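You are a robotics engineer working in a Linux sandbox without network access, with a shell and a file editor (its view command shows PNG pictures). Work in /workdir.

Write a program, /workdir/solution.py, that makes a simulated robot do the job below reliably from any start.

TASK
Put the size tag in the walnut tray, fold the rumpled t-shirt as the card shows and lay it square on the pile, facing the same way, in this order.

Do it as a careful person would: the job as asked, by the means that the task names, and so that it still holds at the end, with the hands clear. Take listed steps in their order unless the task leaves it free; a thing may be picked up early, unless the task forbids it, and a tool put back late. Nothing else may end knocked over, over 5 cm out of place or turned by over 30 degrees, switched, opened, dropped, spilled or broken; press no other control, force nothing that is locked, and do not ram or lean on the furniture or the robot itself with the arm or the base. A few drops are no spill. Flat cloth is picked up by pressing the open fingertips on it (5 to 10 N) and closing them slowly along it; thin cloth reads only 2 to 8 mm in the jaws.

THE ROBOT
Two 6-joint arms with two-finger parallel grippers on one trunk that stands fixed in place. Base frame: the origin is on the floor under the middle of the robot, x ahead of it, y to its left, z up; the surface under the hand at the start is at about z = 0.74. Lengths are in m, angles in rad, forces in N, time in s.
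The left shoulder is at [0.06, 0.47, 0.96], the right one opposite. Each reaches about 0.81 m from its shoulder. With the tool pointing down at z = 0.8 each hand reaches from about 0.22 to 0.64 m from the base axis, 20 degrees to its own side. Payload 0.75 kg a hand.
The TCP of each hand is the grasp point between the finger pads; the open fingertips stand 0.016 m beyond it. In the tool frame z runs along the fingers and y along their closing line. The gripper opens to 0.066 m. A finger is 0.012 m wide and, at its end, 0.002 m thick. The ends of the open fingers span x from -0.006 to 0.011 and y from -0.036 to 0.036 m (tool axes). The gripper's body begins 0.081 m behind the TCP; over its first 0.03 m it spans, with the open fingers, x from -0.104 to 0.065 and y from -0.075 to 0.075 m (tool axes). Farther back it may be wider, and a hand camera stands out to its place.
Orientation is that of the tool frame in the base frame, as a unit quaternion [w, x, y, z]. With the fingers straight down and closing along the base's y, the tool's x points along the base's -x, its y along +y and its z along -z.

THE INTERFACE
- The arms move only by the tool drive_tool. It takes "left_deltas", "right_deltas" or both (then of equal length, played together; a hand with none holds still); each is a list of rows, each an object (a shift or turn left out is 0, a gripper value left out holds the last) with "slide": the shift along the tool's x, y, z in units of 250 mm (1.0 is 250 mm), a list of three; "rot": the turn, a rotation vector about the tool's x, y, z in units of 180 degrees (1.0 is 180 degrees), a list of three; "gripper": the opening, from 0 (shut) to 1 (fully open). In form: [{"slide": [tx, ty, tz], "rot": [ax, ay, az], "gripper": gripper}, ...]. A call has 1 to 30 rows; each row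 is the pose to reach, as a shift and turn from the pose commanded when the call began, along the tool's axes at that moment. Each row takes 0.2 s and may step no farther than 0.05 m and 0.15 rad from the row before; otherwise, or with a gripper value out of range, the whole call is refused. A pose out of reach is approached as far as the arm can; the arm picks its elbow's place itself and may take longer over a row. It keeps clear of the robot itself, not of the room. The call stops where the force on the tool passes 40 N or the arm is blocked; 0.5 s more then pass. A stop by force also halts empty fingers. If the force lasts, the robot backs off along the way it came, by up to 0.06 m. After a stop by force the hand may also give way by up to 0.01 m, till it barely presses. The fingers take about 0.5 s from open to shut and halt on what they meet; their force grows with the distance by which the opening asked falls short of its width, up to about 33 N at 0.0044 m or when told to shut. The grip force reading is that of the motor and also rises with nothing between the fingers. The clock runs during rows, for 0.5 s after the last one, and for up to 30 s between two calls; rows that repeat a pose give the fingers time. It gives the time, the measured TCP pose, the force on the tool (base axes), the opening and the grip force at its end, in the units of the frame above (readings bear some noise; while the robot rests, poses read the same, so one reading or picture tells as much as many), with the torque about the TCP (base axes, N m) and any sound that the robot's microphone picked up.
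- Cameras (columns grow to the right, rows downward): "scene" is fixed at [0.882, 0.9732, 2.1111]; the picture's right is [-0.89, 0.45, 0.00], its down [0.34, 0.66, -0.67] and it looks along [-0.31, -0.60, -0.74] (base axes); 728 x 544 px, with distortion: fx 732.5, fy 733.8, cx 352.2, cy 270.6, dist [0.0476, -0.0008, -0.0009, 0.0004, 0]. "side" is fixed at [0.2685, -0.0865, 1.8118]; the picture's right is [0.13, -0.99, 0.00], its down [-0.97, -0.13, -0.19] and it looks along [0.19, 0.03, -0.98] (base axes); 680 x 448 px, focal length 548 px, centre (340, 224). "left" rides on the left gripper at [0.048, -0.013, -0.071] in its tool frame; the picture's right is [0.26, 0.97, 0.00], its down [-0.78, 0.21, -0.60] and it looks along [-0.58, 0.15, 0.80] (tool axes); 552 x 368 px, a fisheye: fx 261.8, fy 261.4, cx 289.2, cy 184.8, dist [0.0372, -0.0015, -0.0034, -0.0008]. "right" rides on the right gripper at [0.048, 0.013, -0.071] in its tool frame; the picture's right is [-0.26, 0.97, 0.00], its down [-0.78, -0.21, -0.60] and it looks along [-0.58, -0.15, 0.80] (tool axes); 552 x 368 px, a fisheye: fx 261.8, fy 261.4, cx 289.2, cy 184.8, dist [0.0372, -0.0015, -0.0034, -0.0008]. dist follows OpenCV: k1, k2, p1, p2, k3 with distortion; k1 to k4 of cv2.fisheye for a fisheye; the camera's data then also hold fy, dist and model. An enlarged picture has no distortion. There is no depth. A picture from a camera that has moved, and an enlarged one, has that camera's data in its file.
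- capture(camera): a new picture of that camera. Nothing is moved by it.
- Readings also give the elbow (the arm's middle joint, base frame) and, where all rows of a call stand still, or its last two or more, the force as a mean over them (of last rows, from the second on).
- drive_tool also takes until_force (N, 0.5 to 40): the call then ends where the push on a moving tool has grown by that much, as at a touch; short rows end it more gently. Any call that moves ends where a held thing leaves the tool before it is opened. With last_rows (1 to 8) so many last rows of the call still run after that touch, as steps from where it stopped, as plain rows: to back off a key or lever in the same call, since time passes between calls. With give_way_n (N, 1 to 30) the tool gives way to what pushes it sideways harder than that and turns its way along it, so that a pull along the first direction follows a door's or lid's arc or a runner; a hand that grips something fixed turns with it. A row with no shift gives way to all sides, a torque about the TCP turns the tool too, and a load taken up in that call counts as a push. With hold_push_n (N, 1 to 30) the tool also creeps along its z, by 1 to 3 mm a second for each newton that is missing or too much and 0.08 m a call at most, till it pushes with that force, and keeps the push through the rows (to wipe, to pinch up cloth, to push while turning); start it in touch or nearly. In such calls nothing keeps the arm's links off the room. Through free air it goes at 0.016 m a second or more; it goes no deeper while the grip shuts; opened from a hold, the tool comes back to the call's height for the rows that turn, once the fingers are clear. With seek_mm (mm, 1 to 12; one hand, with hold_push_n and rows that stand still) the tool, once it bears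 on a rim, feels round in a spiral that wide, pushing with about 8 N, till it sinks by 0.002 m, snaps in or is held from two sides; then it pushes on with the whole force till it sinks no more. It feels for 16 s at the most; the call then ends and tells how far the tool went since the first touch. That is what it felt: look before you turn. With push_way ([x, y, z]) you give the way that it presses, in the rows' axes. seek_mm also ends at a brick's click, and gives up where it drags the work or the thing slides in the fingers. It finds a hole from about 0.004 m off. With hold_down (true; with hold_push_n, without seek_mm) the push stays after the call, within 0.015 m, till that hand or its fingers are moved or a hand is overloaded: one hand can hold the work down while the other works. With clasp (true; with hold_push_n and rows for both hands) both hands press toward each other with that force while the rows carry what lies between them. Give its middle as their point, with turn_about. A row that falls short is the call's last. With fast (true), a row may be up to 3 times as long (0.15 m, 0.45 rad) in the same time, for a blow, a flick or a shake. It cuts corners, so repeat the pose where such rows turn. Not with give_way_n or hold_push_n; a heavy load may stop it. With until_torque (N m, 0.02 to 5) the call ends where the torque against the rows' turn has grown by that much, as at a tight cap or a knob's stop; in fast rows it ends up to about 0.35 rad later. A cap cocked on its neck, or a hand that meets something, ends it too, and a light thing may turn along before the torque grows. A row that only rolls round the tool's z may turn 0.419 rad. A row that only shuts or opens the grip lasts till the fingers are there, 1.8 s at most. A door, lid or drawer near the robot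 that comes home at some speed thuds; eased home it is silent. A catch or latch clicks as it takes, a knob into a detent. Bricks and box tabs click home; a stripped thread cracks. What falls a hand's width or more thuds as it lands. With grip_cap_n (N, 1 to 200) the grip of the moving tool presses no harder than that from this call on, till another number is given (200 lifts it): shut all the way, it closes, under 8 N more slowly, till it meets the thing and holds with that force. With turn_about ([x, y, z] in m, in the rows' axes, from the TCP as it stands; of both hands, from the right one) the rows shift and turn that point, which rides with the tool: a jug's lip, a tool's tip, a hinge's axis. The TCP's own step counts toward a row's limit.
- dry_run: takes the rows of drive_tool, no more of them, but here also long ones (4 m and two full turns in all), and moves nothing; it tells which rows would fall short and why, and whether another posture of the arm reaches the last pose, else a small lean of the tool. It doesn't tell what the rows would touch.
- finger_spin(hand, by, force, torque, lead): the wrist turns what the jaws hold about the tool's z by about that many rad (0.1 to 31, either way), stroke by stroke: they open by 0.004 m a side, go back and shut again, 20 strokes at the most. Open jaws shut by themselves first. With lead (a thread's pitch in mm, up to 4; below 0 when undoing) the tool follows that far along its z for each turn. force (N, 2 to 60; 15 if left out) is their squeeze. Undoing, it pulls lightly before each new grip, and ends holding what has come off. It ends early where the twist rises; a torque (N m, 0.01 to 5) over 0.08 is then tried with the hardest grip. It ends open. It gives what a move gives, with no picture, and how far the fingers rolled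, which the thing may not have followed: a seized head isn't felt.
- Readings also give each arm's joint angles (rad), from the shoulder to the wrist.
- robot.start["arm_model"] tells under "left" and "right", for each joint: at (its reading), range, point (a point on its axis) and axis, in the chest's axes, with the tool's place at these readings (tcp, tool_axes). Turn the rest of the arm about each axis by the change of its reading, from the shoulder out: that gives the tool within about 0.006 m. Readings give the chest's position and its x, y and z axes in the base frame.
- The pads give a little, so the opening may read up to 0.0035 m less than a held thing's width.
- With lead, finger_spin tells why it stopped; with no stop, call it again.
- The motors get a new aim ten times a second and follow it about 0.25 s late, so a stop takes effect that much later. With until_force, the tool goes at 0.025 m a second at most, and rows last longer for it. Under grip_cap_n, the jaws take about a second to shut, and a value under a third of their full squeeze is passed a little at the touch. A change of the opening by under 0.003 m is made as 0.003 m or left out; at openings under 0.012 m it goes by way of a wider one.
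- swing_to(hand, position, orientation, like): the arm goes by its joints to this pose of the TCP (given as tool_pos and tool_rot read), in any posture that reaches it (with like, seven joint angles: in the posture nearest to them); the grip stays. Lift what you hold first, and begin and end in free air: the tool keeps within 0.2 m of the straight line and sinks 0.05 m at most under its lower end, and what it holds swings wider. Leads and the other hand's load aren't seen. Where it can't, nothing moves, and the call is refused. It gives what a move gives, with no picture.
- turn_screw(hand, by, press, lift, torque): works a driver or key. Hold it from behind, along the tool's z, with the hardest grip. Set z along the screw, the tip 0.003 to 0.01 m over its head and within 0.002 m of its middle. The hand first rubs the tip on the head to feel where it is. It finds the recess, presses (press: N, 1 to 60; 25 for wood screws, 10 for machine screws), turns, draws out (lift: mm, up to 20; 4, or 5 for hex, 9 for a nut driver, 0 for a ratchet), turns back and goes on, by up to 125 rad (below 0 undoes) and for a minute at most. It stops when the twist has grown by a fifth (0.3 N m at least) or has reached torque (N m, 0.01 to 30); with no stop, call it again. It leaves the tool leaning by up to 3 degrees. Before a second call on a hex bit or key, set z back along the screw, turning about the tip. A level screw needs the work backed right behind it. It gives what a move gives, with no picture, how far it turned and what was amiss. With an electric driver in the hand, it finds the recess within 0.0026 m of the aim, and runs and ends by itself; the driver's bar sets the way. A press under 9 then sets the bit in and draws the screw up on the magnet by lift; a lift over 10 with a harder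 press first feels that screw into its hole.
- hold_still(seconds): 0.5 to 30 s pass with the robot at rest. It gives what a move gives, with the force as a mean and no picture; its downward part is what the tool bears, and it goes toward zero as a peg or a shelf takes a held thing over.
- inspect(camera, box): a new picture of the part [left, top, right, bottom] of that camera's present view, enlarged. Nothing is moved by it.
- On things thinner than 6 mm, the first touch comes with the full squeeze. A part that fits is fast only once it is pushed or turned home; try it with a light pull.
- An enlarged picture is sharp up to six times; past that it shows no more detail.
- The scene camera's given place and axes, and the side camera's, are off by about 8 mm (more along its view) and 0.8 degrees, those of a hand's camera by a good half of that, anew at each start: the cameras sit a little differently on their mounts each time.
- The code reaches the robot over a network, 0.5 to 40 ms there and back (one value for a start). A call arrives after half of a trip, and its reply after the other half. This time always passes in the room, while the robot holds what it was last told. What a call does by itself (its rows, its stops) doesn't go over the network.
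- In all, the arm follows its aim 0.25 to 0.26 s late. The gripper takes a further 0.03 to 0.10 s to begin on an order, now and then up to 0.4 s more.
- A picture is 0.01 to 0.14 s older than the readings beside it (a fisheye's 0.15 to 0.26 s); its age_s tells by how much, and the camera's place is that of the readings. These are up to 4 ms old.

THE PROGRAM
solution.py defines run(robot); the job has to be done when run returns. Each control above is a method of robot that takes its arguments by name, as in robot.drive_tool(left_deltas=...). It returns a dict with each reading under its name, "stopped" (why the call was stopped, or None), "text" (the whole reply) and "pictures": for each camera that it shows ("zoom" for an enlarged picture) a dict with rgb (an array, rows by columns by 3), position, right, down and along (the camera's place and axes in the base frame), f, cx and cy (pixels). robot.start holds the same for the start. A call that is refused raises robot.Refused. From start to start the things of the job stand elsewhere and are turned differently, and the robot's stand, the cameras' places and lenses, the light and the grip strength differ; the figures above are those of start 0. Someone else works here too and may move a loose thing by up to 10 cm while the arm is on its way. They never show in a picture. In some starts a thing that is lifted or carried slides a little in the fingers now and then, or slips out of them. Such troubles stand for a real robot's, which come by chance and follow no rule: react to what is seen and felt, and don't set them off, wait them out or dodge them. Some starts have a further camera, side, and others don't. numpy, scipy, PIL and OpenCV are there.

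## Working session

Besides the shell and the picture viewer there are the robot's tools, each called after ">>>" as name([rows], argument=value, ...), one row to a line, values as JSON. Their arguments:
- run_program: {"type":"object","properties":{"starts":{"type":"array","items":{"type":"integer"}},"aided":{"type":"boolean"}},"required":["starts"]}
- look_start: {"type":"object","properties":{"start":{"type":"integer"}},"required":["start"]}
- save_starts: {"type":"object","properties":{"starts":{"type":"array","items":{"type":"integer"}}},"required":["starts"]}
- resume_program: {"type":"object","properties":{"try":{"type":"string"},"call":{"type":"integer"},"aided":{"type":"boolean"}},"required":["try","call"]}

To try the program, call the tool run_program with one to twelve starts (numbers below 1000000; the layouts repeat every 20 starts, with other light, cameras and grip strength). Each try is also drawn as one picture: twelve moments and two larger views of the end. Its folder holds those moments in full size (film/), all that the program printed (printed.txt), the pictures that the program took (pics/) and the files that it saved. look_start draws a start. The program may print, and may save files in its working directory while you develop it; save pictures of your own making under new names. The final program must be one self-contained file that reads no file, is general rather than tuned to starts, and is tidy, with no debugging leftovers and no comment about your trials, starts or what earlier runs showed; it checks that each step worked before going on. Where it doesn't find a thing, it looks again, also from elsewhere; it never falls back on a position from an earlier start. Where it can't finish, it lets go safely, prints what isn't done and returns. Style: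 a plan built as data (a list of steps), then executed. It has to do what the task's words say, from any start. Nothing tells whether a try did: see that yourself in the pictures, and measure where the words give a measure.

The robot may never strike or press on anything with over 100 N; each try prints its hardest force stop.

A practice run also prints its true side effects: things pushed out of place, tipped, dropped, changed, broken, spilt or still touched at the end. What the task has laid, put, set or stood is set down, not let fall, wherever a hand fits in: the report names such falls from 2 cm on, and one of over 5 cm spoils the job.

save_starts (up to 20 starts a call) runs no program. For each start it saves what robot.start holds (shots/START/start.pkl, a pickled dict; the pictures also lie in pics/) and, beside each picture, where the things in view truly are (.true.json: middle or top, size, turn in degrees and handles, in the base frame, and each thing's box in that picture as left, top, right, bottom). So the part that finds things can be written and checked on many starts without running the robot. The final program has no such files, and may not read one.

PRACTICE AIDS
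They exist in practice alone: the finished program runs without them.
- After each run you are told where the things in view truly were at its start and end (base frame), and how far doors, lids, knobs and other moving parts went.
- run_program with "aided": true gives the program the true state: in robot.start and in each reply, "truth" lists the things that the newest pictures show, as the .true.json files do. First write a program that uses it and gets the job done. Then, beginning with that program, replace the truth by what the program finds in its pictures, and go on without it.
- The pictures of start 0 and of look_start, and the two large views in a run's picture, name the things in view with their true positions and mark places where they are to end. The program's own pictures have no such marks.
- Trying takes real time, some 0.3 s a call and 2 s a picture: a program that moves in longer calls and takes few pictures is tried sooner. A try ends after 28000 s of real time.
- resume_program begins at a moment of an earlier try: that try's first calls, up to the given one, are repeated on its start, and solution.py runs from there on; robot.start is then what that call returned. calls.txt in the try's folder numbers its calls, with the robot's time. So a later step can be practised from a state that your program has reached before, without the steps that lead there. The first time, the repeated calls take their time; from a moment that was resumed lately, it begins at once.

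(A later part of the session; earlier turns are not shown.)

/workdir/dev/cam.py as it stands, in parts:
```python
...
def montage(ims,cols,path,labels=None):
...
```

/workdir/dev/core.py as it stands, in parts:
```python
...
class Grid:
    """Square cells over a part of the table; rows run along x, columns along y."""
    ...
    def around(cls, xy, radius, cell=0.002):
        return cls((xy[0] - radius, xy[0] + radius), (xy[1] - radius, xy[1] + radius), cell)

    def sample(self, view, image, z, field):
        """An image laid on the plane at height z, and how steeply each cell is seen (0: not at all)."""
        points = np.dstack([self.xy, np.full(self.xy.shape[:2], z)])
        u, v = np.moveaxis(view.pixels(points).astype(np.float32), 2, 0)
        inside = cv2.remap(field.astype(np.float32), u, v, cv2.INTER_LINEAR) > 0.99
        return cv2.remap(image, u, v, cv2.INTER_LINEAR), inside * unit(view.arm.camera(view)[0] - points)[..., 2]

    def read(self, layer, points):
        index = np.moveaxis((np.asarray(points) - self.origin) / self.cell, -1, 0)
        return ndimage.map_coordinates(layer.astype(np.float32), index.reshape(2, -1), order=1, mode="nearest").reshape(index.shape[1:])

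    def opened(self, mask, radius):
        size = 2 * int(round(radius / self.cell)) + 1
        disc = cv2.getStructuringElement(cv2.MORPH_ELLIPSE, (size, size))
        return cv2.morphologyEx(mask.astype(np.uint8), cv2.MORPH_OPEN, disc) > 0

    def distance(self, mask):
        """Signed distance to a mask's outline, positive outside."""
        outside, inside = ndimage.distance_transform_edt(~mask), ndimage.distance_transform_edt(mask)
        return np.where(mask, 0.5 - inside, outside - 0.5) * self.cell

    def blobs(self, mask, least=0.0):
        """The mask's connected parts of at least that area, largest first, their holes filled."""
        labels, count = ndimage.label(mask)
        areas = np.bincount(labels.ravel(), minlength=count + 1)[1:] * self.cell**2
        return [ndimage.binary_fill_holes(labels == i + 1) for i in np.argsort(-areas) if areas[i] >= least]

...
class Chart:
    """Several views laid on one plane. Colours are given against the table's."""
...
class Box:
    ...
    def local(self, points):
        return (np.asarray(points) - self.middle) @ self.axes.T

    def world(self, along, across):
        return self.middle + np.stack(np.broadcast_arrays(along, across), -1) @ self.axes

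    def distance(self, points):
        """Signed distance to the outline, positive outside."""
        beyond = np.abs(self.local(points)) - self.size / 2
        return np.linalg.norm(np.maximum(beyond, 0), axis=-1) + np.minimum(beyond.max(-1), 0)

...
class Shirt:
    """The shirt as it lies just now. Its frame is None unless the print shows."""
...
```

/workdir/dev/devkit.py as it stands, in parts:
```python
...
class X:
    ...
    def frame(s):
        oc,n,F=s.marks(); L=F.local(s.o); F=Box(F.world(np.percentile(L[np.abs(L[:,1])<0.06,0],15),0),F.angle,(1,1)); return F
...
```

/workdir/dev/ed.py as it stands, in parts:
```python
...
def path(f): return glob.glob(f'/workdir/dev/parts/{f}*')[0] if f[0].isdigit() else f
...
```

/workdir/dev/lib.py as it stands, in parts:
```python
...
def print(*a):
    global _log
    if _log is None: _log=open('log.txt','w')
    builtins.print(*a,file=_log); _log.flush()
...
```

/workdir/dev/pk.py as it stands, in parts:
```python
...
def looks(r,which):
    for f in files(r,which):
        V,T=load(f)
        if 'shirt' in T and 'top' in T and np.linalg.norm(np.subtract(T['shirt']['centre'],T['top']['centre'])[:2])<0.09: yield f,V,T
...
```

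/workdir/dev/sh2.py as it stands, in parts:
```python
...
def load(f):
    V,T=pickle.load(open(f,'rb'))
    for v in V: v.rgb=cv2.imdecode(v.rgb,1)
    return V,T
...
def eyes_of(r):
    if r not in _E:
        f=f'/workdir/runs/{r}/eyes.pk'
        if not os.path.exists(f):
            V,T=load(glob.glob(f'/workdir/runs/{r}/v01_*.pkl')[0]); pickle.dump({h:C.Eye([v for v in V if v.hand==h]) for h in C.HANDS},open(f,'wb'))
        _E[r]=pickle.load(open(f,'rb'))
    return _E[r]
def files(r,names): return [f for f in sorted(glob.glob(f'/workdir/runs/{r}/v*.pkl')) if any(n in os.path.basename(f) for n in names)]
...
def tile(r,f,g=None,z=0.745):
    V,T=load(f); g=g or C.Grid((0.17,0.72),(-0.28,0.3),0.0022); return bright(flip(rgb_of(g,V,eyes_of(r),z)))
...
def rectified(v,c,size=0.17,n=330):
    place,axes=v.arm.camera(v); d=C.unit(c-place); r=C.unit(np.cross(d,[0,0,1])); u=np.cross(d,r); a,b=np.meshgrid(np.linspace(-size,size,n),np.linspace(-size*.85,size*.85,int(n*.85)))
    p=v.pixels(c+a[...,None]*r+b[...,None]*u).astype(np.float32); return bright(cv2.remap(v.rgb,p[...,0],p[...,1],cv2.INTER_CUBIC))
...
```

View /workdir/v/a.png

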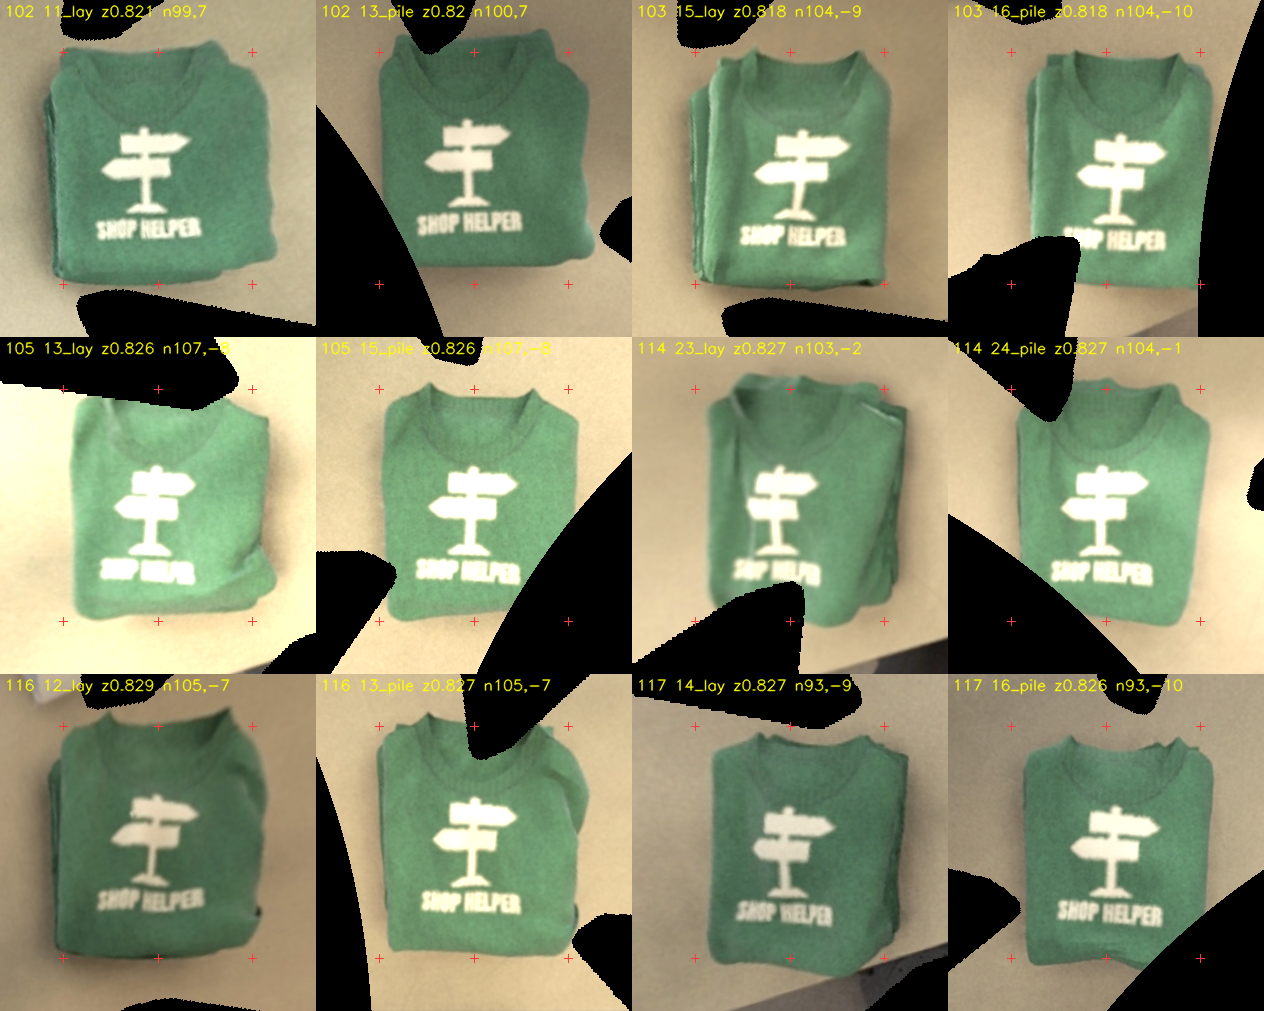

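```bash
cd /workdir/dev; python3 pk.py 023 'lay' 100 104 106 109 115 118 102 105; python3 dig.py 023 lay 100 102 103 104 105 106 109 114 115 116 117 118 | cut -c1-700
```

```text
023_start100 
 lay@236 shirt .95 .04 .357 .040 -82.1 -.201 -.053 .005 6 29 24 22 19 v11_lay T top .782 pile .425 -.119 -15.5 .211 .18 .521 -.147 -15.6 .96 v11_lay T .428 -.121 .771 -106.0 .437 -.128 .75 -106.0 seam .083 -.034 -.186 p4.0/6.5 d3.5/5.0 laid .94 .07 .527 -.141 -16.6 narrow .005 .010 -1.043 .030 v12_lay T top .827 FAIL 
 lay@275 seam .083 -.034 -.186 p3.5/2.2 p0.0/0.0 p0.0/0.0 d0.0/0.0 laid .93 .03 .523 -.147 -19.0 narrow .002 .007 -3.377 .042 v13_lay T top .82 FAIL
023_start102 
 lay@209 shirt .95 .04 .357 .029 -86.9 -.197 -.031 .002 19 31 28 27 24 v10_lay T top .77 pile .395 -.111 -9.6 .21 .182 .494 -.128 -8.3 .96 v10_lay T .395 -.118 .771 -99.0 .403 -.128 .75 -100.0 seam .083 -.034 -.181 p6.1/6.3 d4.6/5.1 laid .95 .02 .494 -.121 -8.2 narrow -.002 .006 .107 .026 v11_lay T top .821 OK
023_start103 
 lay@282 shirt .94 .04 .349 .009 -89.5 -.201 -.027 .003 -18 10 19 15 11 v14_lay T top .773 pile .387 -.120 -17.8 .213 .183 .482 -.150 -16.3 .96 v14_lay T .392 -.117 .771 -106.0 .404 -.124 .75 -106.0 seam .083 -.034 -.186 p4.3/6.5 d3.6/5.3 laid .89 .09 .476 -.150 -19.2 narrow -.006 .004 -2.899 .014 v15_lay T top .818 OK
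023_start104 
 lay@254 shirt .93 .04 .378 .014 -92.3 -.203 -.074 .002 0 15 1 7 2 v14_lay T top .777 pile .483 -.105 -18.8 .211 .185 .578 -.135 -15.9 .96 v14_lay T .488 -.114 .771 -107.0 .497 -.119 .75 -109.0 seam .083 -.034 -.190 p7.3/7.4 d5.0/6.3 laid .91 .13 .587 -.124 -14.8 narrow .005 .010 1.061 .022 v15_lay T top .829 OK
023_start105 
 lay@234 shirt .95 .04 .352 .028 -91.0 -.204 -.103 .003 4 10 5 1 -4 v12_lay T top .775 pile .389 -.116 -18.1 .208 .177 .483 -.147 -17.9 .96 v12_lay T .393 -.121 .771 -108.0 .404 -.128 .75 -108.0 seam .083 -.034 -.192 p4.8/5.6 d3.6/5.6 laid .92 .03 .483 -.150 -21.6 narrow .001 .005 -3.719 .023 v13_lay T top .826 OK
023_start106 
 lay@214 shirt .94 .05 .363 .031 -88.1 -.205 -.082 .002 29 23 14 6 -6 v11_lay T top .771 pile .417 -.112 -16.1 .21 .183 .513 -.140 -14.9 .96 v11_lay T .423 -.117 .771 -105.0 .432 -.124 .75 -105.0 seam .083 -.034 -.191 p3.1/4.3 p7.0 d3.5/3.5 laid .94 .07 .508 -.143 -20.5 narrow -.004 .007 -5.584 .032 v12_lay T top .811 FAIL 
 lay@260 seam .083 -.034 -.191 p1.6/4.3 p0.0 p0.0 d0.0/3.9 laid .68 .13 .518 -.140 -3.7 -.196 .018 .004 -3 34 25 21 16 .007 -.020 11.252 .067 v13_lay T top .862 FAIL
023_start109 
 lay@207 shirt .94 .05 .385 .017 -90.2 -.201 -.053 .002 9 15 1 -1 -3 v13_lay T top .774 pile .492 -.123 -26.0 .21 .181 .581 -.166 -25.3 .96 v13_lay T .496 -.124 .771 -115.0 .507 -.13 .75 -116.0 seam .083 -.034 -.186 p4.3/6.1 d3.8/5.2 laid .92 .06 .589 -.158 -24.4 narrow .004 .009 .857 .027 v14_lay T top .813 OK
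023_start114 
 lay@444 shirt .95 .05 .354 .027 -88.7 -.197 .006 .002 12 28 27 26 24 v22_lay T top .77 pile .438 -.126 -17.3 .211 .178 .532 -.157 -17.3 .96 v22_lay T .441 -.126 .771 -107.0 .452 -.134 .75 -107.0 seam .083 -.034 -.178 p4.2/7.4 d3.5/5.1 laid .90 .19 .536 -.147 -18.3 narrow .001 .013 -1.077 .022 v23_lay T top .827 OK
023_start115 
 lay@279 shirt .95 .02 .351 .026 -89.2 -.203 -.036 .003 4 14 27 23 19 v14_lay T top .778 pile .385 -.108 -20.3 .211 .185 .480 -.142 -18.2 .96 v14_lay T .387 -.113 .771 -109.0 .397 -.12 .75 -108.0 seam .083 -.034 -.186 p3.5/5.8 p4.6 d4.3/4.6 laid .94 .03 .479 -.143 -20.4 narrow . .004 -2.179 .033 v15_lay T top .82 FAIL 
 lay@324 seam .083 -.034 -.186 p3.8/2.9 p3.2/2.0 p4.6/2.0 d3.5/2.0 laid .85 .19 .461 -.149 -28.3 -.212 .162 .006 28 26 -4 -17 -27 -.014 .008 -10.140 .041 v16_lay T top .834 FAIL
023_start116 
 lay@231 shirt .94 .03 .357 .016 -89.7 -.205 -.075 .003 8 16 9 4 -3 v11_lay T top .768 pile .438 -.128 -16.0 .208 .177 .533 -.156 -15.8 .96 v11_lay T .433 -.131 .771 -106.0 .442 -.138 .75 -106.0 seam .083 -.034 -.190 p5.0/6.2 d4.0/5.4 laid .91 .11 .529 -.157 -19.6 narrow -.003 .005 -3.716 .026 v12_lay T top .829 OK
023_start117 
 lay@256 shirt .95 .04 .361 .025 -88.4 -.207 -.080 .005 8 2 -4 -11 -15 v13_lay T top .767 pile .390 -.115 -18.1 .212 .179 .485 -.145 -17.6 .96 v13_lay T .395 -.114 .771 -108.0 .406 -.121 .75 -109.0 seam .083 -.034 -.195 p4.8/5.9 d4.1/5.6 laid .89 .10 .477 -.147 -21.9 narrow -.006 .005 -4.342 .022 v14_lay T top .827 OK
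023_start118 
 lay@476 shirt .93 .05 .358 .040 -80.7 -.197 -.013 .004 24 25 20 16 12 v20_lay T top .774 pile .500 -.140 -32.6 .211 .182 .584 -.192 -31.9 .96 v20_lay T .504 -.141 .771 -123.0 .512 -.149 .75 -123.0 seam .083 -.034 -.178 p3.1/5.9 p3.5 p6.6 d3.5/4.7 laid .93 .03 .582 -.189 -36.0 narrow -.003 .009 -4.124 .049 v21_lay T top .822 FAIL 
 lay@536 seam .083 -.034 -.178 p3.9/4.7 p3.5 p4.7 d4.3/4.3 laid .92 .05 .579 -.192 -40.1 narrow -.003 .013 -8.222 .020 v22_lay T top .826 FAIL
```

View /workdir/v/a.png

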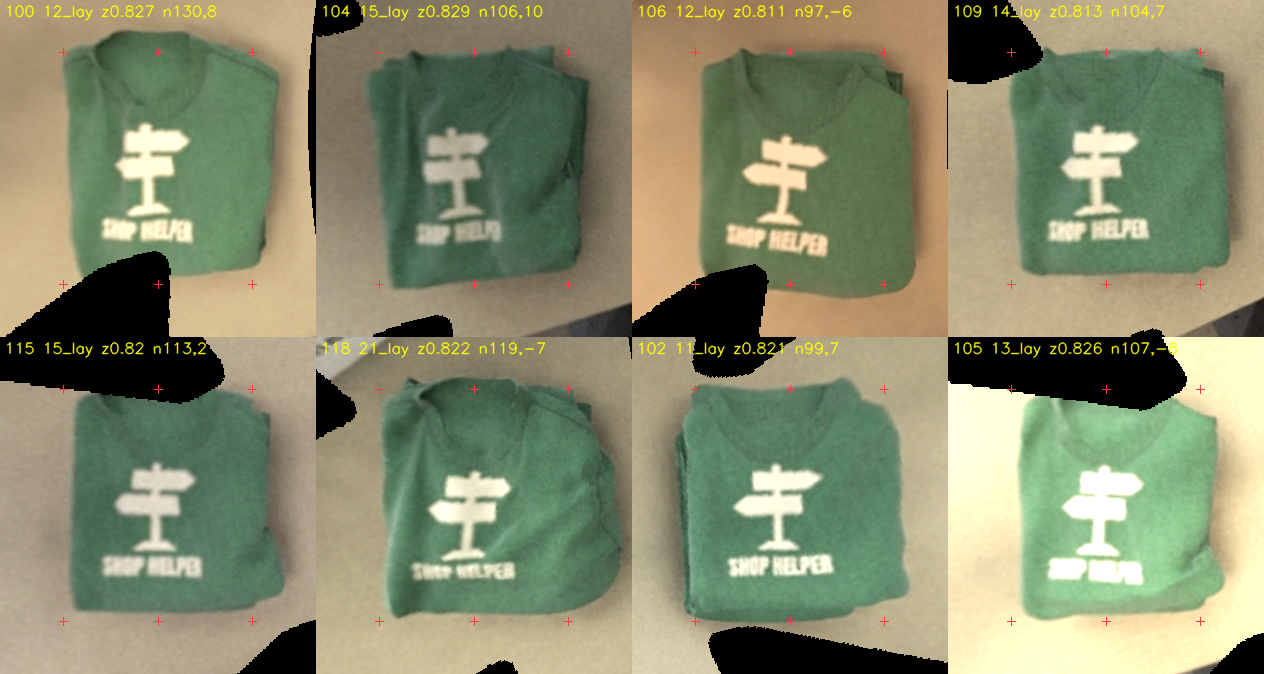

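```bash
cd /workdir/dev; cat > ms.py <<'E'
from pk import *
def shirt_of(r,f,z=0.752):
    V,T=load(f); ch=C.Chart(C.Grid((0.14,0.82),(-0.36,0.48)),V,eyes_of(r),z); P=C.Box(T['top']['centre'][:2],np.radians(T['top']['yaw']+90),(0.229,0.189))
    b=ch.grid.blobs(ch.grid.opened(ch.cloth&(P.distance(ch.grid.xy)>0.008),0.002),0.012)[0]; return C.Shirt(ch,b),T
if __name__=='__main__':
  for k in sys.argv[2:]:
    r=f'{sys.argv[1]}_start{k}'; out=k
    F=files(r,['side'])
    if F:
        s,T=shirt_of(r,F[-1])
        if s.frame:
            w=np.arange(-0.2,0,0.001); out+=' side '+str([int(1000*w[s.grid.read(s.mask,s.frame.world(a,w))>0.5][0]) for a in (-0.04,-0.08,-0.12,-0.15,-0.18)])+' z%d'%(1000*(T['shirt']['top_z']-0.74))
    for f,V,T in list(looks(r,['lay']))[:1]+list(looks(r,['pile']))[-1:]:
        B=C.Box(T['top']['centre'][:2],np.radians(T['top']['yaw']+90)); c=B.local(np.array(T['shirt']['corners'])[:,:2]); c=c[np.argsort(np.arctan2(c[:,1],c[:,0]))]
        out+=' | '+' '.join('%d,%d'%tuple(1000*p) for p in c)+' mid %d,%d'%tuple(1000*B.local(T['shirt']['centre'][:2]))+' z%d'%(1000*(T['shirt']['top_z']-0.782))+' open %.2f'%T['shirt']['lies_open']
    print(out)
E
python3 ms.py 023 100 102 103 104 105 106 109 114 115 116 117 118; python3 sh2.py 023 side 6 102 104 105 106 109 116 117 115 100 2>&1 | tail -1; python3 - <<'E'
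import sys; sys.path.insert(0,'/workdir/dev')
from sh2 import *
ims=[];lab=[]
for k in (100,102,103,104,105,106,109,114,115,116,117,118):
    r=f'023_start{k}'; ims.append(tile(r,files(r,['side'])[-1],C.Grid((0.22,0.66),(-0.02,0.32),0.0016),0.752)); lab.append(str(k))
montage(ims,6,'/workdir/v/a.png',lab)
E
```

```text
100 side [-102, -104, -100, -96, -86] z42 | -79,-82 94,-104 104,87 -106,72 mid 10,-5 z44 open 0.29 | -79,-79 87,-98 107,100 -100,90 mid 9,3 z38 open 0.29
102 side [-100, -95, -96, -98, -96] z30 | -88,-110 126,-78 120,78 -98,81 mid 0,-10 z38 open 0.30 | -87,-112 127,-79 120,76 -103,71 mid 0,-12 z37 open 0.30
103 side [-90, -92, -94, -98, -100] z33 | -105,-80 103,-84 109,67 -109,72 mid -7,-6 z35 open 0.25 | -104,-81 103,-86 109,66 -110,70 mid -7,-7 z35 open 0.26
104 side [-89, -96, -97, -98, -97] z37 | -70,-100 121,-68 101,102 -111,77 mid -1,0 z46 open 0.28 | -71,-98 122,-71 101,101 -110,72 mid 0,0 z46 open 0.29
105 side [-99, -103, -105, -109, -103] z35 | -82,-106 81,-101 97,83 -104,85 mid -5,-6 z43 open 0.28 | -81,-108 80,-103 95,82 -103,82 mid -4,-8 z43 open 0.28
106 side [-102, -103, -103, -106, -104] z31 | -116,-107 103,-83 95,82 -105,79 mid -14,-13 z29 open 0.31 | -29,-42 114,-36 64,155 -35,117 mid 34,38 z77 open 0.21
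109 side [-99, -103, -105, -107, -104] z34 | -86,-114 119,-76 99,81 -97,84 mid -1,-7 z30 open 0.30 | -84,-116 120,-77 100,80 -98,80 mid 0,-7 z30 open 0.30
114 side [-97, -102, -105, -104, -103] z30 | -101,-63 114,-72 126,63 -106,73 mid 0,-5 z44 open 0.27 | -100,-64 115,-72 126,65 -106,71 mid 1,-4 z44 open 0.27
115 side [-97, -96, -95, -94, -93] z38 | -86,-113 106,-81 126,69 -105,84 mid 0,-9 z37 open 0.29 | -162,-74 75,-81 78,40 -104,79 mid -55,-23 z51 open 0.24
116 side [-94, -94, -95, -94, -94] z28 | -101,-84 102,-79 106,73 -109,79 mid -8,-7 z46 open 0.28 | -101,-87 103,-79 105,73 -112,75 mid -8,-9 z44 open 0.27
117 side [-98, -97, -97, -98, -99] z27 | -103,-79 96,-82 88,81 -112,78 mid -14,-5 z44 open 0.26 | -115,-64 95,-83 87,84 -111,77 mid -14,-5 z43 open 0.25
118 side [-96, -95, -93, -90, -80] z34 | -95,-117 112,-84 123,75 -102,73 mid 2,-17 z39 open 0.32 | -110,-111 97,-91 105,68 -95,66 mid -2,-22 z42 open 0.29
```

View /workdir/v/a.png

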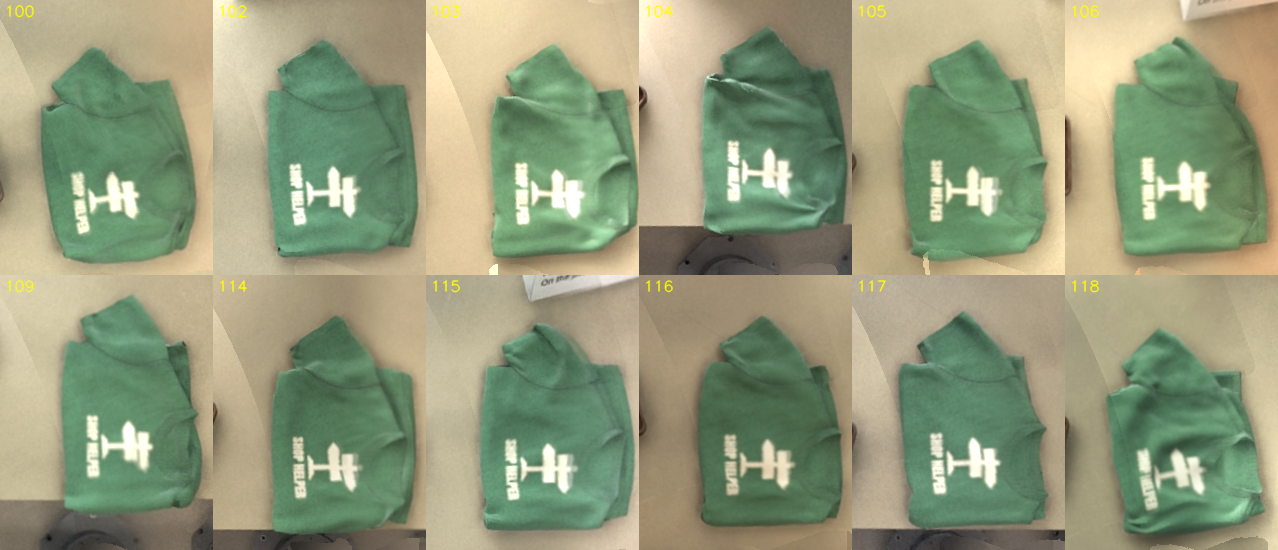

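```bash
cd /workdir/dev; cat > ms2.py <<'E'
from pk import *
for k in sys.argv[2:]:
    r=f'{sys.argv[1]}_start{k}'; out=k
    for f,V,T in list(looks(r,['lay']))[:1]:
        B=C.Box(T['top']['centre'][:2],np.radians(T['top']['yaw']+90)); oc=np.array(T['shirt']['own_corners']); c=B.local(oc[:,:2])
        out+=' own '+'  '.join('%4d,%4d,z%2d'%(*(1000*p),1000*(z-0.782)) for p,z in zip(c,oc[:,2]))
        oc=np.array(T['shirt']['corners']); c=B.local(oc[:,:2]); o=np.argsort(np.arctan2(c[:,1],c[:,0]))
        out+=' | '+' '.join('%4d,%4d,z%2d'%(*(1000*p),1000*(z-0.782)) for p,z in zip(c[o],oc[o,2]))+' top %d'%(1000*(T['shirt']['top_z']-0.782))
    print(out)
E
python3 ms2.py 023 100 102 103 104 105 106 109 114 115 116 117 118; grep -n "Z\b\|course\|def \|^V\|^T" exp022.py | head -40; sed -n 1,200p exp022.py | tail -45
```

```text
100 own  109,   6,z 4    93, -40,z 1    28,   4,z 1    31, -45,z17 |  -79, -82,z27   94,-104,z10  104,  87,z22 -106,  72,z18 top 44
102 own  110,  -3,z 4    87, -21,z 2    11,   3,z 1    11, -59,z13 |  -88,-110,z15  126, -78,z-2  120,  78,z-9  -98,  81,z22 top 38
103 own  100,   0,z 1    89,  -4,z 1     7, -23,z 1    12, -51,z 8 | -105, -80,z22  103, -84,z 0  109,  67,z11 -109,  72,z13 top 35
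104 own   98,  22,z 1   104, -11,z 1     7,   9,z 1    27, -36,z21 |  -70,-100,z33  121, -68,z-1  101, 102,z-2 -111,  77,z 9 top 46
105 own   81, -13,z 3    79, -53,z 1     1,  23,z 1    28, -52,z14 |  -82,-106,z21   81,-101,z19   97,  83,z13 -104,  85,z 9 top 43
106 own   84, -14,z 1    75, -36,z 1   -34,  -1,z 1    17, -50,z10 | -116,-107,z 5  103, -83,z 1   95,  82,z22 -105,  79,z11 top 29
109 own   88,  -1,z 1    98, -59,z 1     6,   0,z 3    24, -44,z 8 |  -86,-114,z13  119, -76,z-3   99,  81,z13  -97,  84,z15 top 30
114 own  106,  -7,z 2    88,  11,z 1    14,  22,z 1    17, -40,z16 | -101, -63,z31  114, -72,z-6  126,  63,z-4 -106,  73,z12 top 44
115 own  102,   6,z 4    86, -21,z 1    -2,   9,z 0     7, -52,z16 |  -86,-113,z10  106, -81,z 0  126,  69,z 4 -105,  84,z12 top 37
116 own   96,   5,z 7    80, -18,z 1    14,  -2,z 0    15, -48,z 9 | -101, -84,z29  102, -79,z 8  106,  73,z11 -109,  79,z15 top 46
117 own   79,   0,z 3    79,  -9,z 1     3,   0,z 0    10, -55,z 9 | -103, -79,z25   96, -82,z11   88,  81,z11 -112,  78,z17 top 44
118 own  111,  18,z10    67, -31,z 1   -10, -68,z 0    27, -38,z 3 |  -95,-117,z-26  112, -84,z-10  123,  75,z 4 -102,  73,z17 top 39
4:    def look(s,name,z=0.744):
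7:    def far(s,y):
11:    def p1(s):
16:        drape(s.b,vec(x,s.y0),np.pi/2,vec(1,0),lay_course(0.39,x-0.245),span=0.31); let_go(s.b,HANDS)
17:    def shoulders(s,P):
20:        drape(s.b,vec(x,s.y0),np.pi/2,vec(-1,0),lay_course(0.385,far-x),span=max(d+0.008,2*(P['ws']-0.002))); let_go(s.b,HANDS,0.35,vec(-0.025,0))
21:    def mid(s,P):
26:        drape(s.b,vec(max(0.27,s.edge+0.01)+0.2,s.y0),np.pi/2,vec(1,0),lay_course(0.21,drag=0.02)); let_go(s.b,HANDS,0.35,vec(0.025,0))
27:    def line(s,w,grip,turning):
31:    def side(s,P):
33:        drape(s.b,vec(xn,0.04+(top-low)/2),np.pi/2,vec(-1,0),lay_course(0.3,min(s.far(0.1),0.64)-xn,0.03,0.024),stretch=0.004); let_go(s.b,HANDS,0.4,vec(-0.025,0))
34:    def zlay(s,c,P,w,turning):
36:        course=[(0.13+d,0.36),(0.115+d,0.31),(0.055+d,0.255),(0.03,0.225),(-0.01,h),(0.02,h-0.005),(0.08,h-0.055),(0.128,0.066),(W,P['low'])]
37:        drape(s.b,vec(*c),np.pi,vec(0,1),[(a-W,u) for a,u in course],stretch=0.004); log('end',s.b.pose('left')[:2],s.b.pose('right')[:2]); let_go(s.b,HANDS,0.4,vec(0,P['wipe']))
38:    def box(s):
41:def run(r):
        X.look(s,name,z=z); s.S=S=Shirt(Chart(s.g,s.V,s.eyes,z),s.m); F=S.frame
        log('print',round(S.match,2),round(S.distortion,2),F and (F.middle,round(np.degrees(F.angle),1),np.round(S.lower_edge(0.07),4)))
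    def far(s,y):
        if not s.card: return 0.69
        f=s.card.world(-0.1,np.array([-1,1])*max(s.card.size[1],0.43)/2)
        return min(0.69,*(np.interp(v,f[:,1],f[:,0])-0.02 for v in (y-0.15,y+0.15)))
    def p1(s):
        g,m=s.cloth(s.V,foot=True); tips=find_tips(g,m)
        l,r=max(((l,r) for l in tips for r in tips if l[0][1]-r[0][1]>0.08),key=lambda p:p[0][0][1]-p[1][0][1]-1.5*(p[0][0][0]+p[1][0][0])-0.05*(p[0][2]+p[1][2]))
        pinch(s.b,{h:(t[0]+0.012*way(t[1]),t[1]) for h,t in zip(HANDS,(l,r))},grip=0.55)
        x=min(max(0.655,s.edge+0.4),s.far(s.y0)); log('hem at',x)
        drape(s.b,vec(x,s.y0),np.pi/2,vec(1,0),lay_course(0.39,x-0.245),span=0.31); let_go(s.b,HANDS)
    def shoulders(s,P):
        S=s.S; F=S.frame; sp={h:(S.shoulder(-SIGN[h],P['ws']),F.angle+np.pi/2) for h in HANDS}; log('shoulders',{h:F.local(p[0]) for h,p in sp.items()})
        pinch(s.b,sp,grip=0.45); far=min(s.far(s.y0),0.68); x=max(0.25,far-0.39); d=np.linalg.norm(sp['left'][0]-sp['right'][0])
        drape(s.b,vec(x,s.y0),np.pi/2,vec(-1,0),lay_course(0.385,far-x),span=max(d+0.008,2*(P['ws']-0.002))); let_go(s.b,HANDS,0.35,vec(-0.025,0))
    def mid(s,P):
        S=s.S; F=S.frame; place,slope,stray=S.lower_edge(); w=P['w']; u=-P['Lm']
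        if abs(place-HEM)<0.02 and stray<0.008: u+=(place-HEM)/2; slope*=0.6
        else: slope=0
        log('mid',u,slope); pinch(s.b,{h:(F.world(u-SIGN[h]*w*slope,-SIGN[h]*w),F.angle+np.pi/2) for h in HANDS},grip=P['gm'])
        drape(s.b,vec(max(0.27,s.edge+0.01)+0.2,s.y0),np.pi/2,vec(1,0),lay_course(0.21,drag=0.02)); let_go(s.b,HANDS,0.35,vec(0.025,0))
    def line(s,w,grip,turning):
        S=s.S; F=S.frame; place,slope,_=S.lower_edge(); a=F.angle-0.5*slope; top=min(-0.034,0.42+2*place-0.018,S.extent(w)[1]-0.016); low=S.extent(w-np.sign(w)*0.004)[0]+0.018
        G=Box(F.world(-0.11,0),a,(0,0)); c,p=G.world(top+0.11,w),G.world(low+0.11,w); log('line',w,top,low,c,p)
        pinch(s.b,{'right':(c,a),'left':(p,a)},grip=grip,turning=turning,least=0.004); return top,low
    def side(s,P):
        top,low=s.line(-P['f'],P['g'],1.57); xn=max(0.285,s.edge+0.035)
        drape(s.b,vec(xn,0.04+(top-low)/2),np.pi/2,vec(-1,0),lay_course(0.3,min(s.far(0.1),0.64)-xn,0.03,0.024),stretch=0.004); let_go(s.b,HANDS,0.4,vec(-0.025,0))
    def zlay(s,c,P,w,turning):
        top,low=s.line(w,P['g'],turning); W=P['W']; d=0.02; h=P['h']
        course=[(0.13+d,0.36),(0.115+d,0.31),(0.055+d,0.255),(0.03,0.225),(-0.01,h),(0.02,h-0.005),(0.08,h-0.055),(0.128,0.066),(W,P['low'])]
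        drape(s.b,vec(*c),np.pi,vec(0,1),[(a-W,u) for a,u in course],stretch=0.004); log('end',s.b.pose('left')[:2],s.b.pose('right')[:2]); let_go(s.b,HANDS,0.4,vec(0,P['wipe']))
    def box(s):
        B=Box(s.g.xy[s.m].mean(0),0,(0.21,0.19)).fitted(s.o); L=B.local(s.o); log('box',B.middle,round(np.degrees(B.angle),1),B.size,L.min(0),L.max(0),'neck',B.local(s.S.frame.middle)); return B
@guarded
def run(r):
    K=startno(); x=U(r); x.survey(); x.y0={11:0.04,2:0.07,7:0.02,8:-0.01,1:0.06}.get(K%20,0.0)
    base=dict(sh=1,ws=0.105,Lm=0.205,w=0.13,gm=0.42,f=0.1,g=0.72,W=0.17,h=0.175,low=0.028,wipe=0.012,w2=0.087)
    P=dict(base,**{13:{},33:dict(sh=0),53:dict(ws=0.12,g=0.85),11:dict(ws=0.12,wipe=0.025),31:dict(sh=0,g=0.85),8:dict(w=0.11),28:dict(sh=0,wipe=0.0),9:dict(g=0.85,low=0.033,wipe=0.025),29:dict(ws=0.12,w=0.14),7:dict(ws=0.09,wipe=0.0),27:dict(sh=0,w=0.11),1:dict(gm=0.55)}[K]); log(P)
    x.p1(); x.look('pass1')
    if P['sh']: x.shoulders(P); x.look('shoulders')
    x.mid(P); x.look('half',0.747); x.side(P); x.y0=0.08; x.look('side',0.747); c=(max(0.39,x.edge+0.135),0.04+0.04*(K%20 in(11,1)))
    x.zlay(c,P,P['w2'],1.57); x.y0=-0.03; x.look('z1',0.752); B=x.box()
    x.zlay(c,dict(P,wipe=0.025 if P['wipe']<0.02 else 0.012),x.S.frame.local(B.world(0,B.size[1]/2))[1]-0.012,0); x.look('z2',0.752); x.box()
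```

```bash
cd /workdir/dev; python3 dig.py 023 spread,hem,side 114 118 103 104 117 115 | cut -c1-420; python3 sh2.py 023 spread,hem,side 8 114 118
```

```text
023_start114 
 spread@102 shirt .50 .97 None None v05_spread T top .843 p3.2/3.8 d2.6/3.5 shirt .87 .11 .334 -.043 -165.5 -.355 .183 .001 -10 -6 -49 -58 -72 v06_spread T top .772 FAIL 
 spread@137 p2.9/3.8 d2.9/3.5 shirt .86 .13 .238 .073 172.7 -.395 -.031 .001 -21 -21 -19 -22 -31 v07_spread T top .772 OK 
 hem@168 p2.6/3.8 d1.9/3.8 shirt .91 .04 .310 .032 -178.5 -.217 -.044 .001 -2 4 -5 -15 -28 v08_hem T top .78 FAIL 
 spread@190 p3.5/3.5 d2.6/2.9 shirt .94 .04 .252 .035 -176.7 -.409 .040 .015 -6 -1 -9 -21 -35 v09_spread T top .772 FAIL 
 spread@217 p4.8/3.2 <STOPPED drive_tool 230.3 stopped in row 4 (right hand): the held thing left the tool; the commanded pose is now the meas> d!4.2/1.0 shirt .84 .33 .218 .063 177.5 -.399 -.135 .005 -18 -27 -24 -25 -26 v10_spread T top .784 FAIL 
 spread@241 p6.4/3.8 d4.5/2.2 shirt .85 .16 .230 .032 -174.7 -.407 -.050 .001 -47 -48 -34 -35 -39 v11_spread T top .776 FAIL 
 spread@273 p6.4/2.9 d4.8/2.2 shirt .60 .20 None None v12_spread T top .771 PRINT After trying to spread the shirt the shirt s print doesn t show. FAIL 
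 hem@300 PRINT Trying to fold the hem to the collar the shirt s print doesn t show. shirt .31 .32 None None v13_hem T top .771 FAIL 
 spread@303 p3.5/5.1 <STOPPED drive_tool 324.3 stopped in row 2 (right hand): the force on the tool passed its limit at 40 N (the readings are> d!3.5/3.2 shirt .24 .11 None None v14_spread T top .789 PRINT After trying to spread the shirt the shirt s print doesn t show. FAIL 
 hem@335 PRINT Trying to fold the hem to the collar the shirt s print doesn t show. shirt .27 .21 None None v15_hem T top .789 FAIL 
 side@339 PRINT Trying to fold one side and sleeve in the shirt s print doesn t show. shirt .45 .86 None None v16_side T top .789 FAIL 
 spread@343 p4.2/3.5 <STOPPED drive_tool 358.9 stopped in row 3 (right hand): the force on the tool passed its limit at 40 N (the readings are> d!3.2/3.2 shirt .95 .06 .281 .046 -179.5 -.398 .003 .002 -13 -20 -25 -31 -37 v17_spread T top .769 OK 
 hem@368 p3.2/2.2 d2.9/1.9 shirt .90 .06 .338 .041 -177.1 -.193 .052 .000 12 18 14 11 6 v18_hem T top .775 OK 
 side@391 seam -.1 -.034 -.182 p5.8/5.1 d5.4/3.2 shirt .95 .04 .355 .026 -88.3 -.197 .003 .001 12 27 27 26 24 v19_side T top .77 OK
023_start118 
 spread@103 shirt .38 .43 None None v05_spread T top .843 p3.5/3.5 d3.1/2.7 shirt .94 .07 .327 -.057 -169.9 -.35 .193 .004 -6 -2 -10 -23 -55 v06_spread T top .771 OK 
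 hem@137 p2.3/3.1 d2.0/2.3 shirt .94 .06 .322 .011 177.3 -.206 -.058 .002 8 14 -2 -12 -23 v07_hem T top .77 OK 
 side@160 seam -.1 -.034 -.180 p3.9/6.6 p3.9 p6.6 d3.9/6.2 shirt .92 .04 .352 .036 -80.4 -.208 -.128 .006 5 26 14 9 5 v08_side T top .773 FAIL 
 spread@213 p3.5/4.3 d3.1/3.5 shirt .88 .09 .262 -.013 -178.0 -.280 .293 .004 2 15 2 -18 -37 v09_spread T top .777 FAIL 
 spread@251 p3.5/3.9 d3.1/3.5 shirt .91 .05 .256 -.009 -176.7 -.297 .302 .024 -4 0 -1 -19 -45 v10_spread T top .774 FAIL 
 spread@282 p3.5/2.7 d3.1/2.3 shirt .95 .06 .233 -.012 179.4 -.421 -.103 .006 -10 -22 -25 -37 -46 v11_spread T top .771 FAIL 
 spread@313 p3.9/3.5 d3.5/2.7 shirt .94 .07 .216 .001 176.0 -.423 -.029 .003 -11 -47 -53 -56 -59 v12_spread T top .768 OK 
 hem@348 p2.3/0.0 p3.1 d2.3/3.1 shirt .90 .09 .335 -.006 179.7 -.199 -.018 .006 20 21 15 13 9 v13_hem T top .775 OK 
 side@377 seam -.1 -.034 -.181 p2.7/6.2 p3.9 p4.3 d3.9/5.1 shirt .92 .04 .360 .037 -79.3 -.198 .006 .005 19 22 19 15 16 v14_side T top .774 OK
023_start103 
 spread@101 shirt .25 .16 None None v05_spread T top .843 <STOPPED drive_tool 114.4 stopped in row 1 (right hand): the force on the tool passed its limit at 44 N (the readings are> p3.1/2.6 d2.9/2.4 shirt .93 .06 .309 -.002 -169.4 -.372 .145 .002 -10 -5 -12 -23 -46 v06_spread T top .775 OK 
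 hem@131 p2.2/1.7 <STOPPED drive_tool 144.3 stopped in row 4 (left hand): the held thing left the tool; the commanded pose is now the measu> d!1.0/1.7 shirt .92 .06 .322 -.01 -163.9 -.357 .444 .002 -10 -5 -18 -32 -52 v07_hem T top .781 FAIL 
 spread@156 p4.1/3.4 d3.6/2.6 shirt .95 .06 .186 .064 179.5 -.420 -.006 .002 -10 -13 -14 -26 -34 v08_spread T top .767 OK 
 hem@187 p2.4/3.1 d2.4/2.4 shirt .94 .04 .339 .062 179.3 -.196 -.011 .002 19 18 7 3 -2 v09_hem T top .78 OK 
 side@210 seam -.1 -.034 -.176 p5.3/6.0 d4.8/4.3 shirt .93 .03 .350 .009 -89.5 -.201 -.021 .004 -17 28 19 15 13 v10_side T top .773 OK
023_start104 
 spread@100 shirt .48 .98 None None v05_spread T top .843 p2.7/3.6 d2.4/2.9 shirt .94 .06 .357 -.061 -168.8 -.369 .130 .002 -9 -4 -10 -23 -47 v06_spread T top .773 FAIL 
 spread@132 p4.4/2.6 d3.7/2.3 shirt .93 .03 .282 .004 177.2 -.421 -.039 .002 -8 -22 -40 -53 -56 v07_spread T top .771 OK 
 hem@161 p2.3/3.7 d2.2/3.1 shirt .89 .05 .378 -.013 -175.5 -.197 -.042 .001 30 31 20 16 13 v08_hem T top .776 OK 
 side@184 seam -.1 -.034 -.175 p4.5/6.0 d3.6/5.6 shirt .91 .04 .382 .014 -90.9 -.202 -.046 .003 9 22 13 9 4 v09_side T top .777 OK
023_start117 
 spread@92 shirt .12 .01 None None v05_spread T top .843 p2.6/3.3 d2.2/3.0 shirt .94 .03 .332 -.087 -165.3 -.357 .218 .001 -10 -5 -24 -41 -73 v06_spread T top .773 FAIL 
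 spread@127 p3.0/3.0 d3.0/2.6 shirt .93 .04 .241 .011 -179.9 -.412 -.022 .002 -4 -10 -16 -22 -31 v07_spread T top .766 OK 
 hem@156 p3.0/3.7 d3.0/3.3 shirt .95 .05 .335 -.001 179.2 -.208 -.048 .001 9 2 -6 -7 -10 v08_hem T top .77 OK 
 side@179 seam -.1 -.034 -.184 p4.4/5.2 d4.1/4.4 shirt .94 .05 .362 .025 -87.8 -.207 -.078 .005 7 2 -3 -10 -14 v09_side T top .767 OK
023_start115 
 spread@134 shirt .48 .99 None None v07_spread T top .843 p2.0/5.8 d2.0/5.2 shirt .93 .10 .260 .007 -170.9 -.359 .053 .001 -10 -5 -7 -16 -38 v08_spread T top .775 OK 
 hem@172 p2.9/2.9 d2.6/2.9 shirt .94 .05 .327 .064 -179.4 -.203 -.037 .002 22 23 20 16 12 v09_hem T top .776 OK 
 side@194 seam -.1 -.034 -.181 p3.5/6.4 p4.6 d4.3/3.5 shirt .94 .03 .352 .025 -88.6 -.204 -.030 .003 10 34 32 28 25 v10_side T top .778 OK
```

View /workdir/v/a.png

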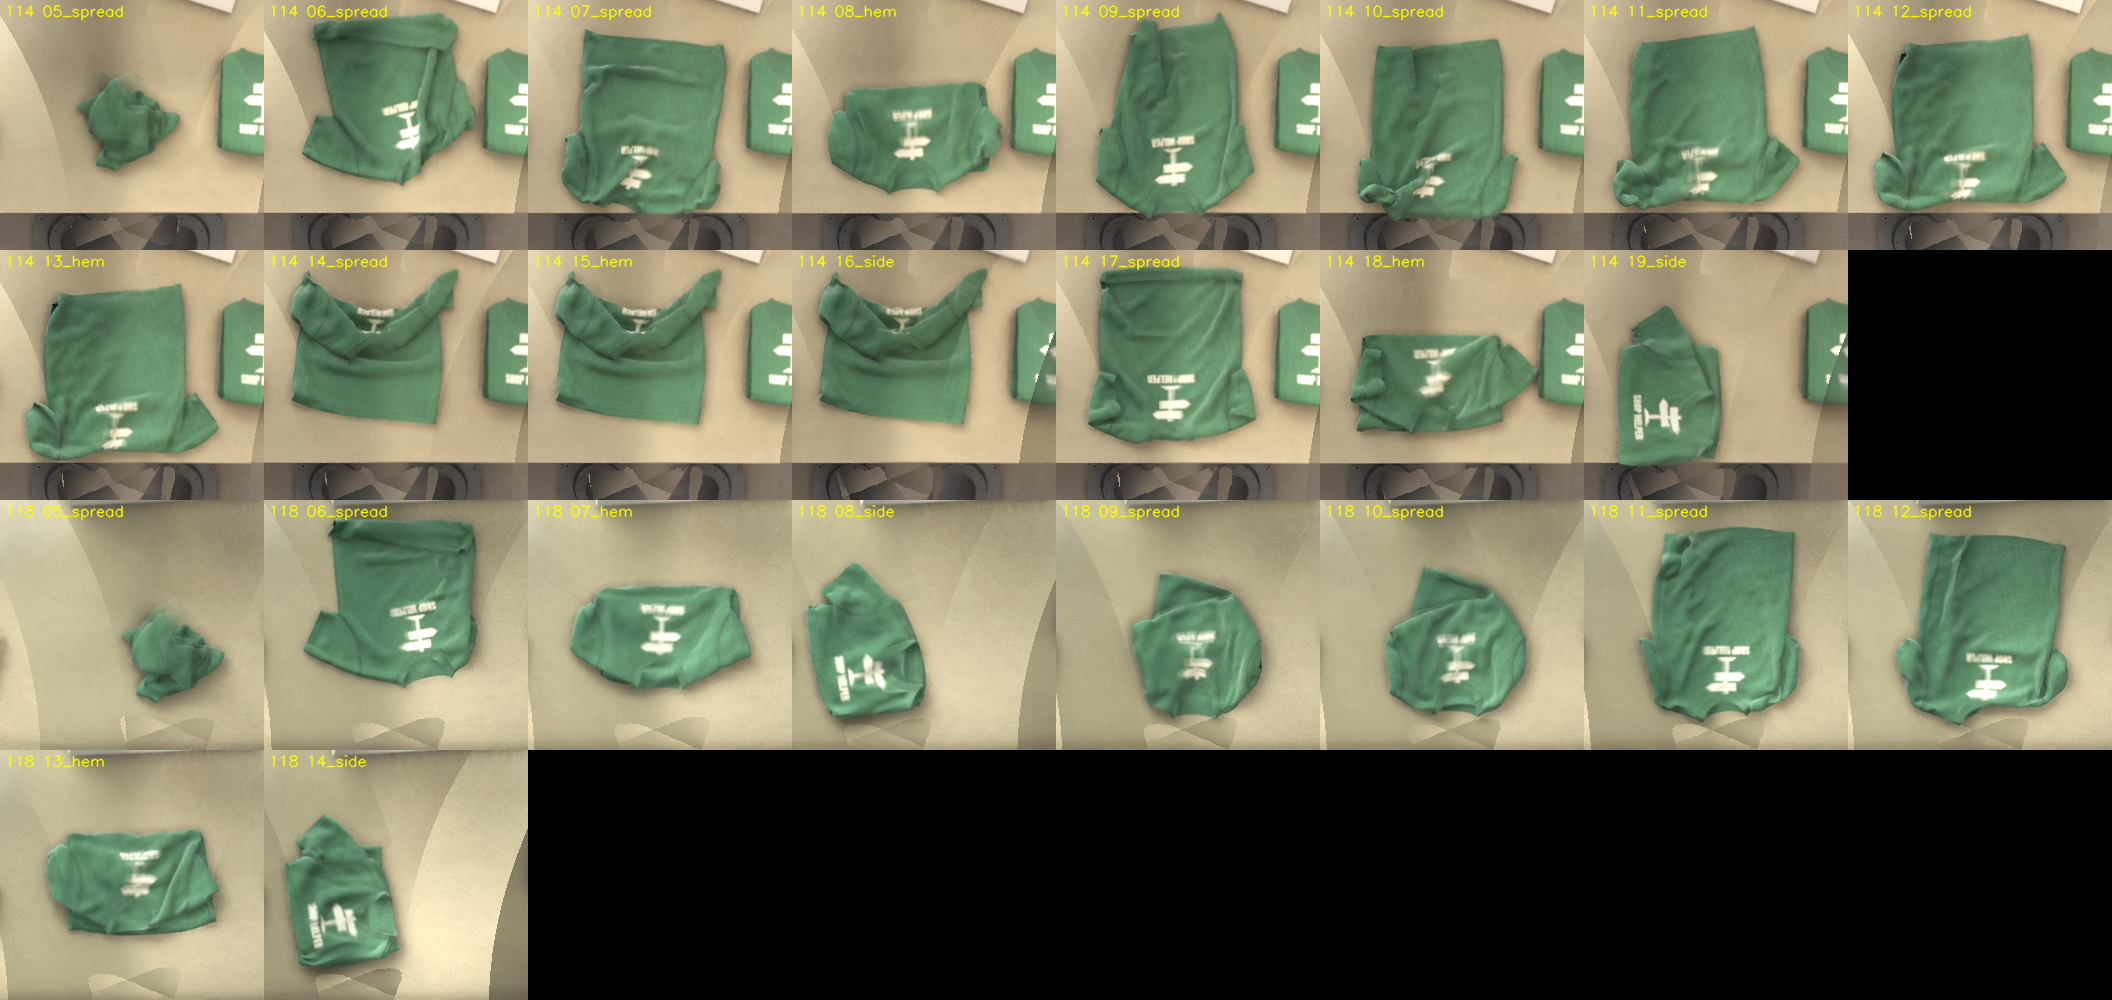

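```bash
cd /workdir/dev; cat > ob.py <<'E'
from pk import *
ims=[];lab=[]
for k in sys.argv[3:]:
    r=f'{sys.argv[1]}_start{k}'; f,V,T=list(looks(r,[sys.argv[2]]))[0]; c=np.array(T['top']['centre'])+[0,0,0.02]
    g=C.Grid.around(c[:2],0.1,0.01); S=[(g.sample(v,v.rgb,0.8,eyes_of(r)[v.hand].field)[1],v) for v in V]
    S=sorted([(s.mean(),i,v) for i,(s,v) in enumerate(S) if (s>0).mean()>0.9])
    if S: ims.append(rectified(S[0][2],c,0.16,400)); lab.append(f"{k} z{T['shirt']['top_z']}")
montage(ims,3,'/workdir/v/a.png',lab)
E
python3 ob.py 023 lay 103 114 116 117 104 100 105 109 102; ls /workdir/runs/023_start116 /workdir/runs/023_start116/film
```

```text
/workdir/runs/023_start116:
calls.txt
eyes.pk
film
film.png
log.txt
pics
printed.txt
solution.py
v01_survey.pkl
v02_pass.pkl
v03_stow.pkl
v04_clear.pkl
v05_spread.pkl
v06_spread.pkl
v07_hem.pkl
v08_side.pkl
v09_fetch.pkl
v10_fetch.pkl
v11_lay.pkl
v12_lay.pkl
v13_pile.pkl
v14_tray.pkl
v15_tray.pkl

/workdir/runs/023_start116/film:
00_0s.png
01_18s.png
02_55s.png
03_79s.png
04_100s.png
05_121s.png
06_137s.png
07_167s.png
08_202s.png
09_244s.png
10_276s.png
11_316s.png
```

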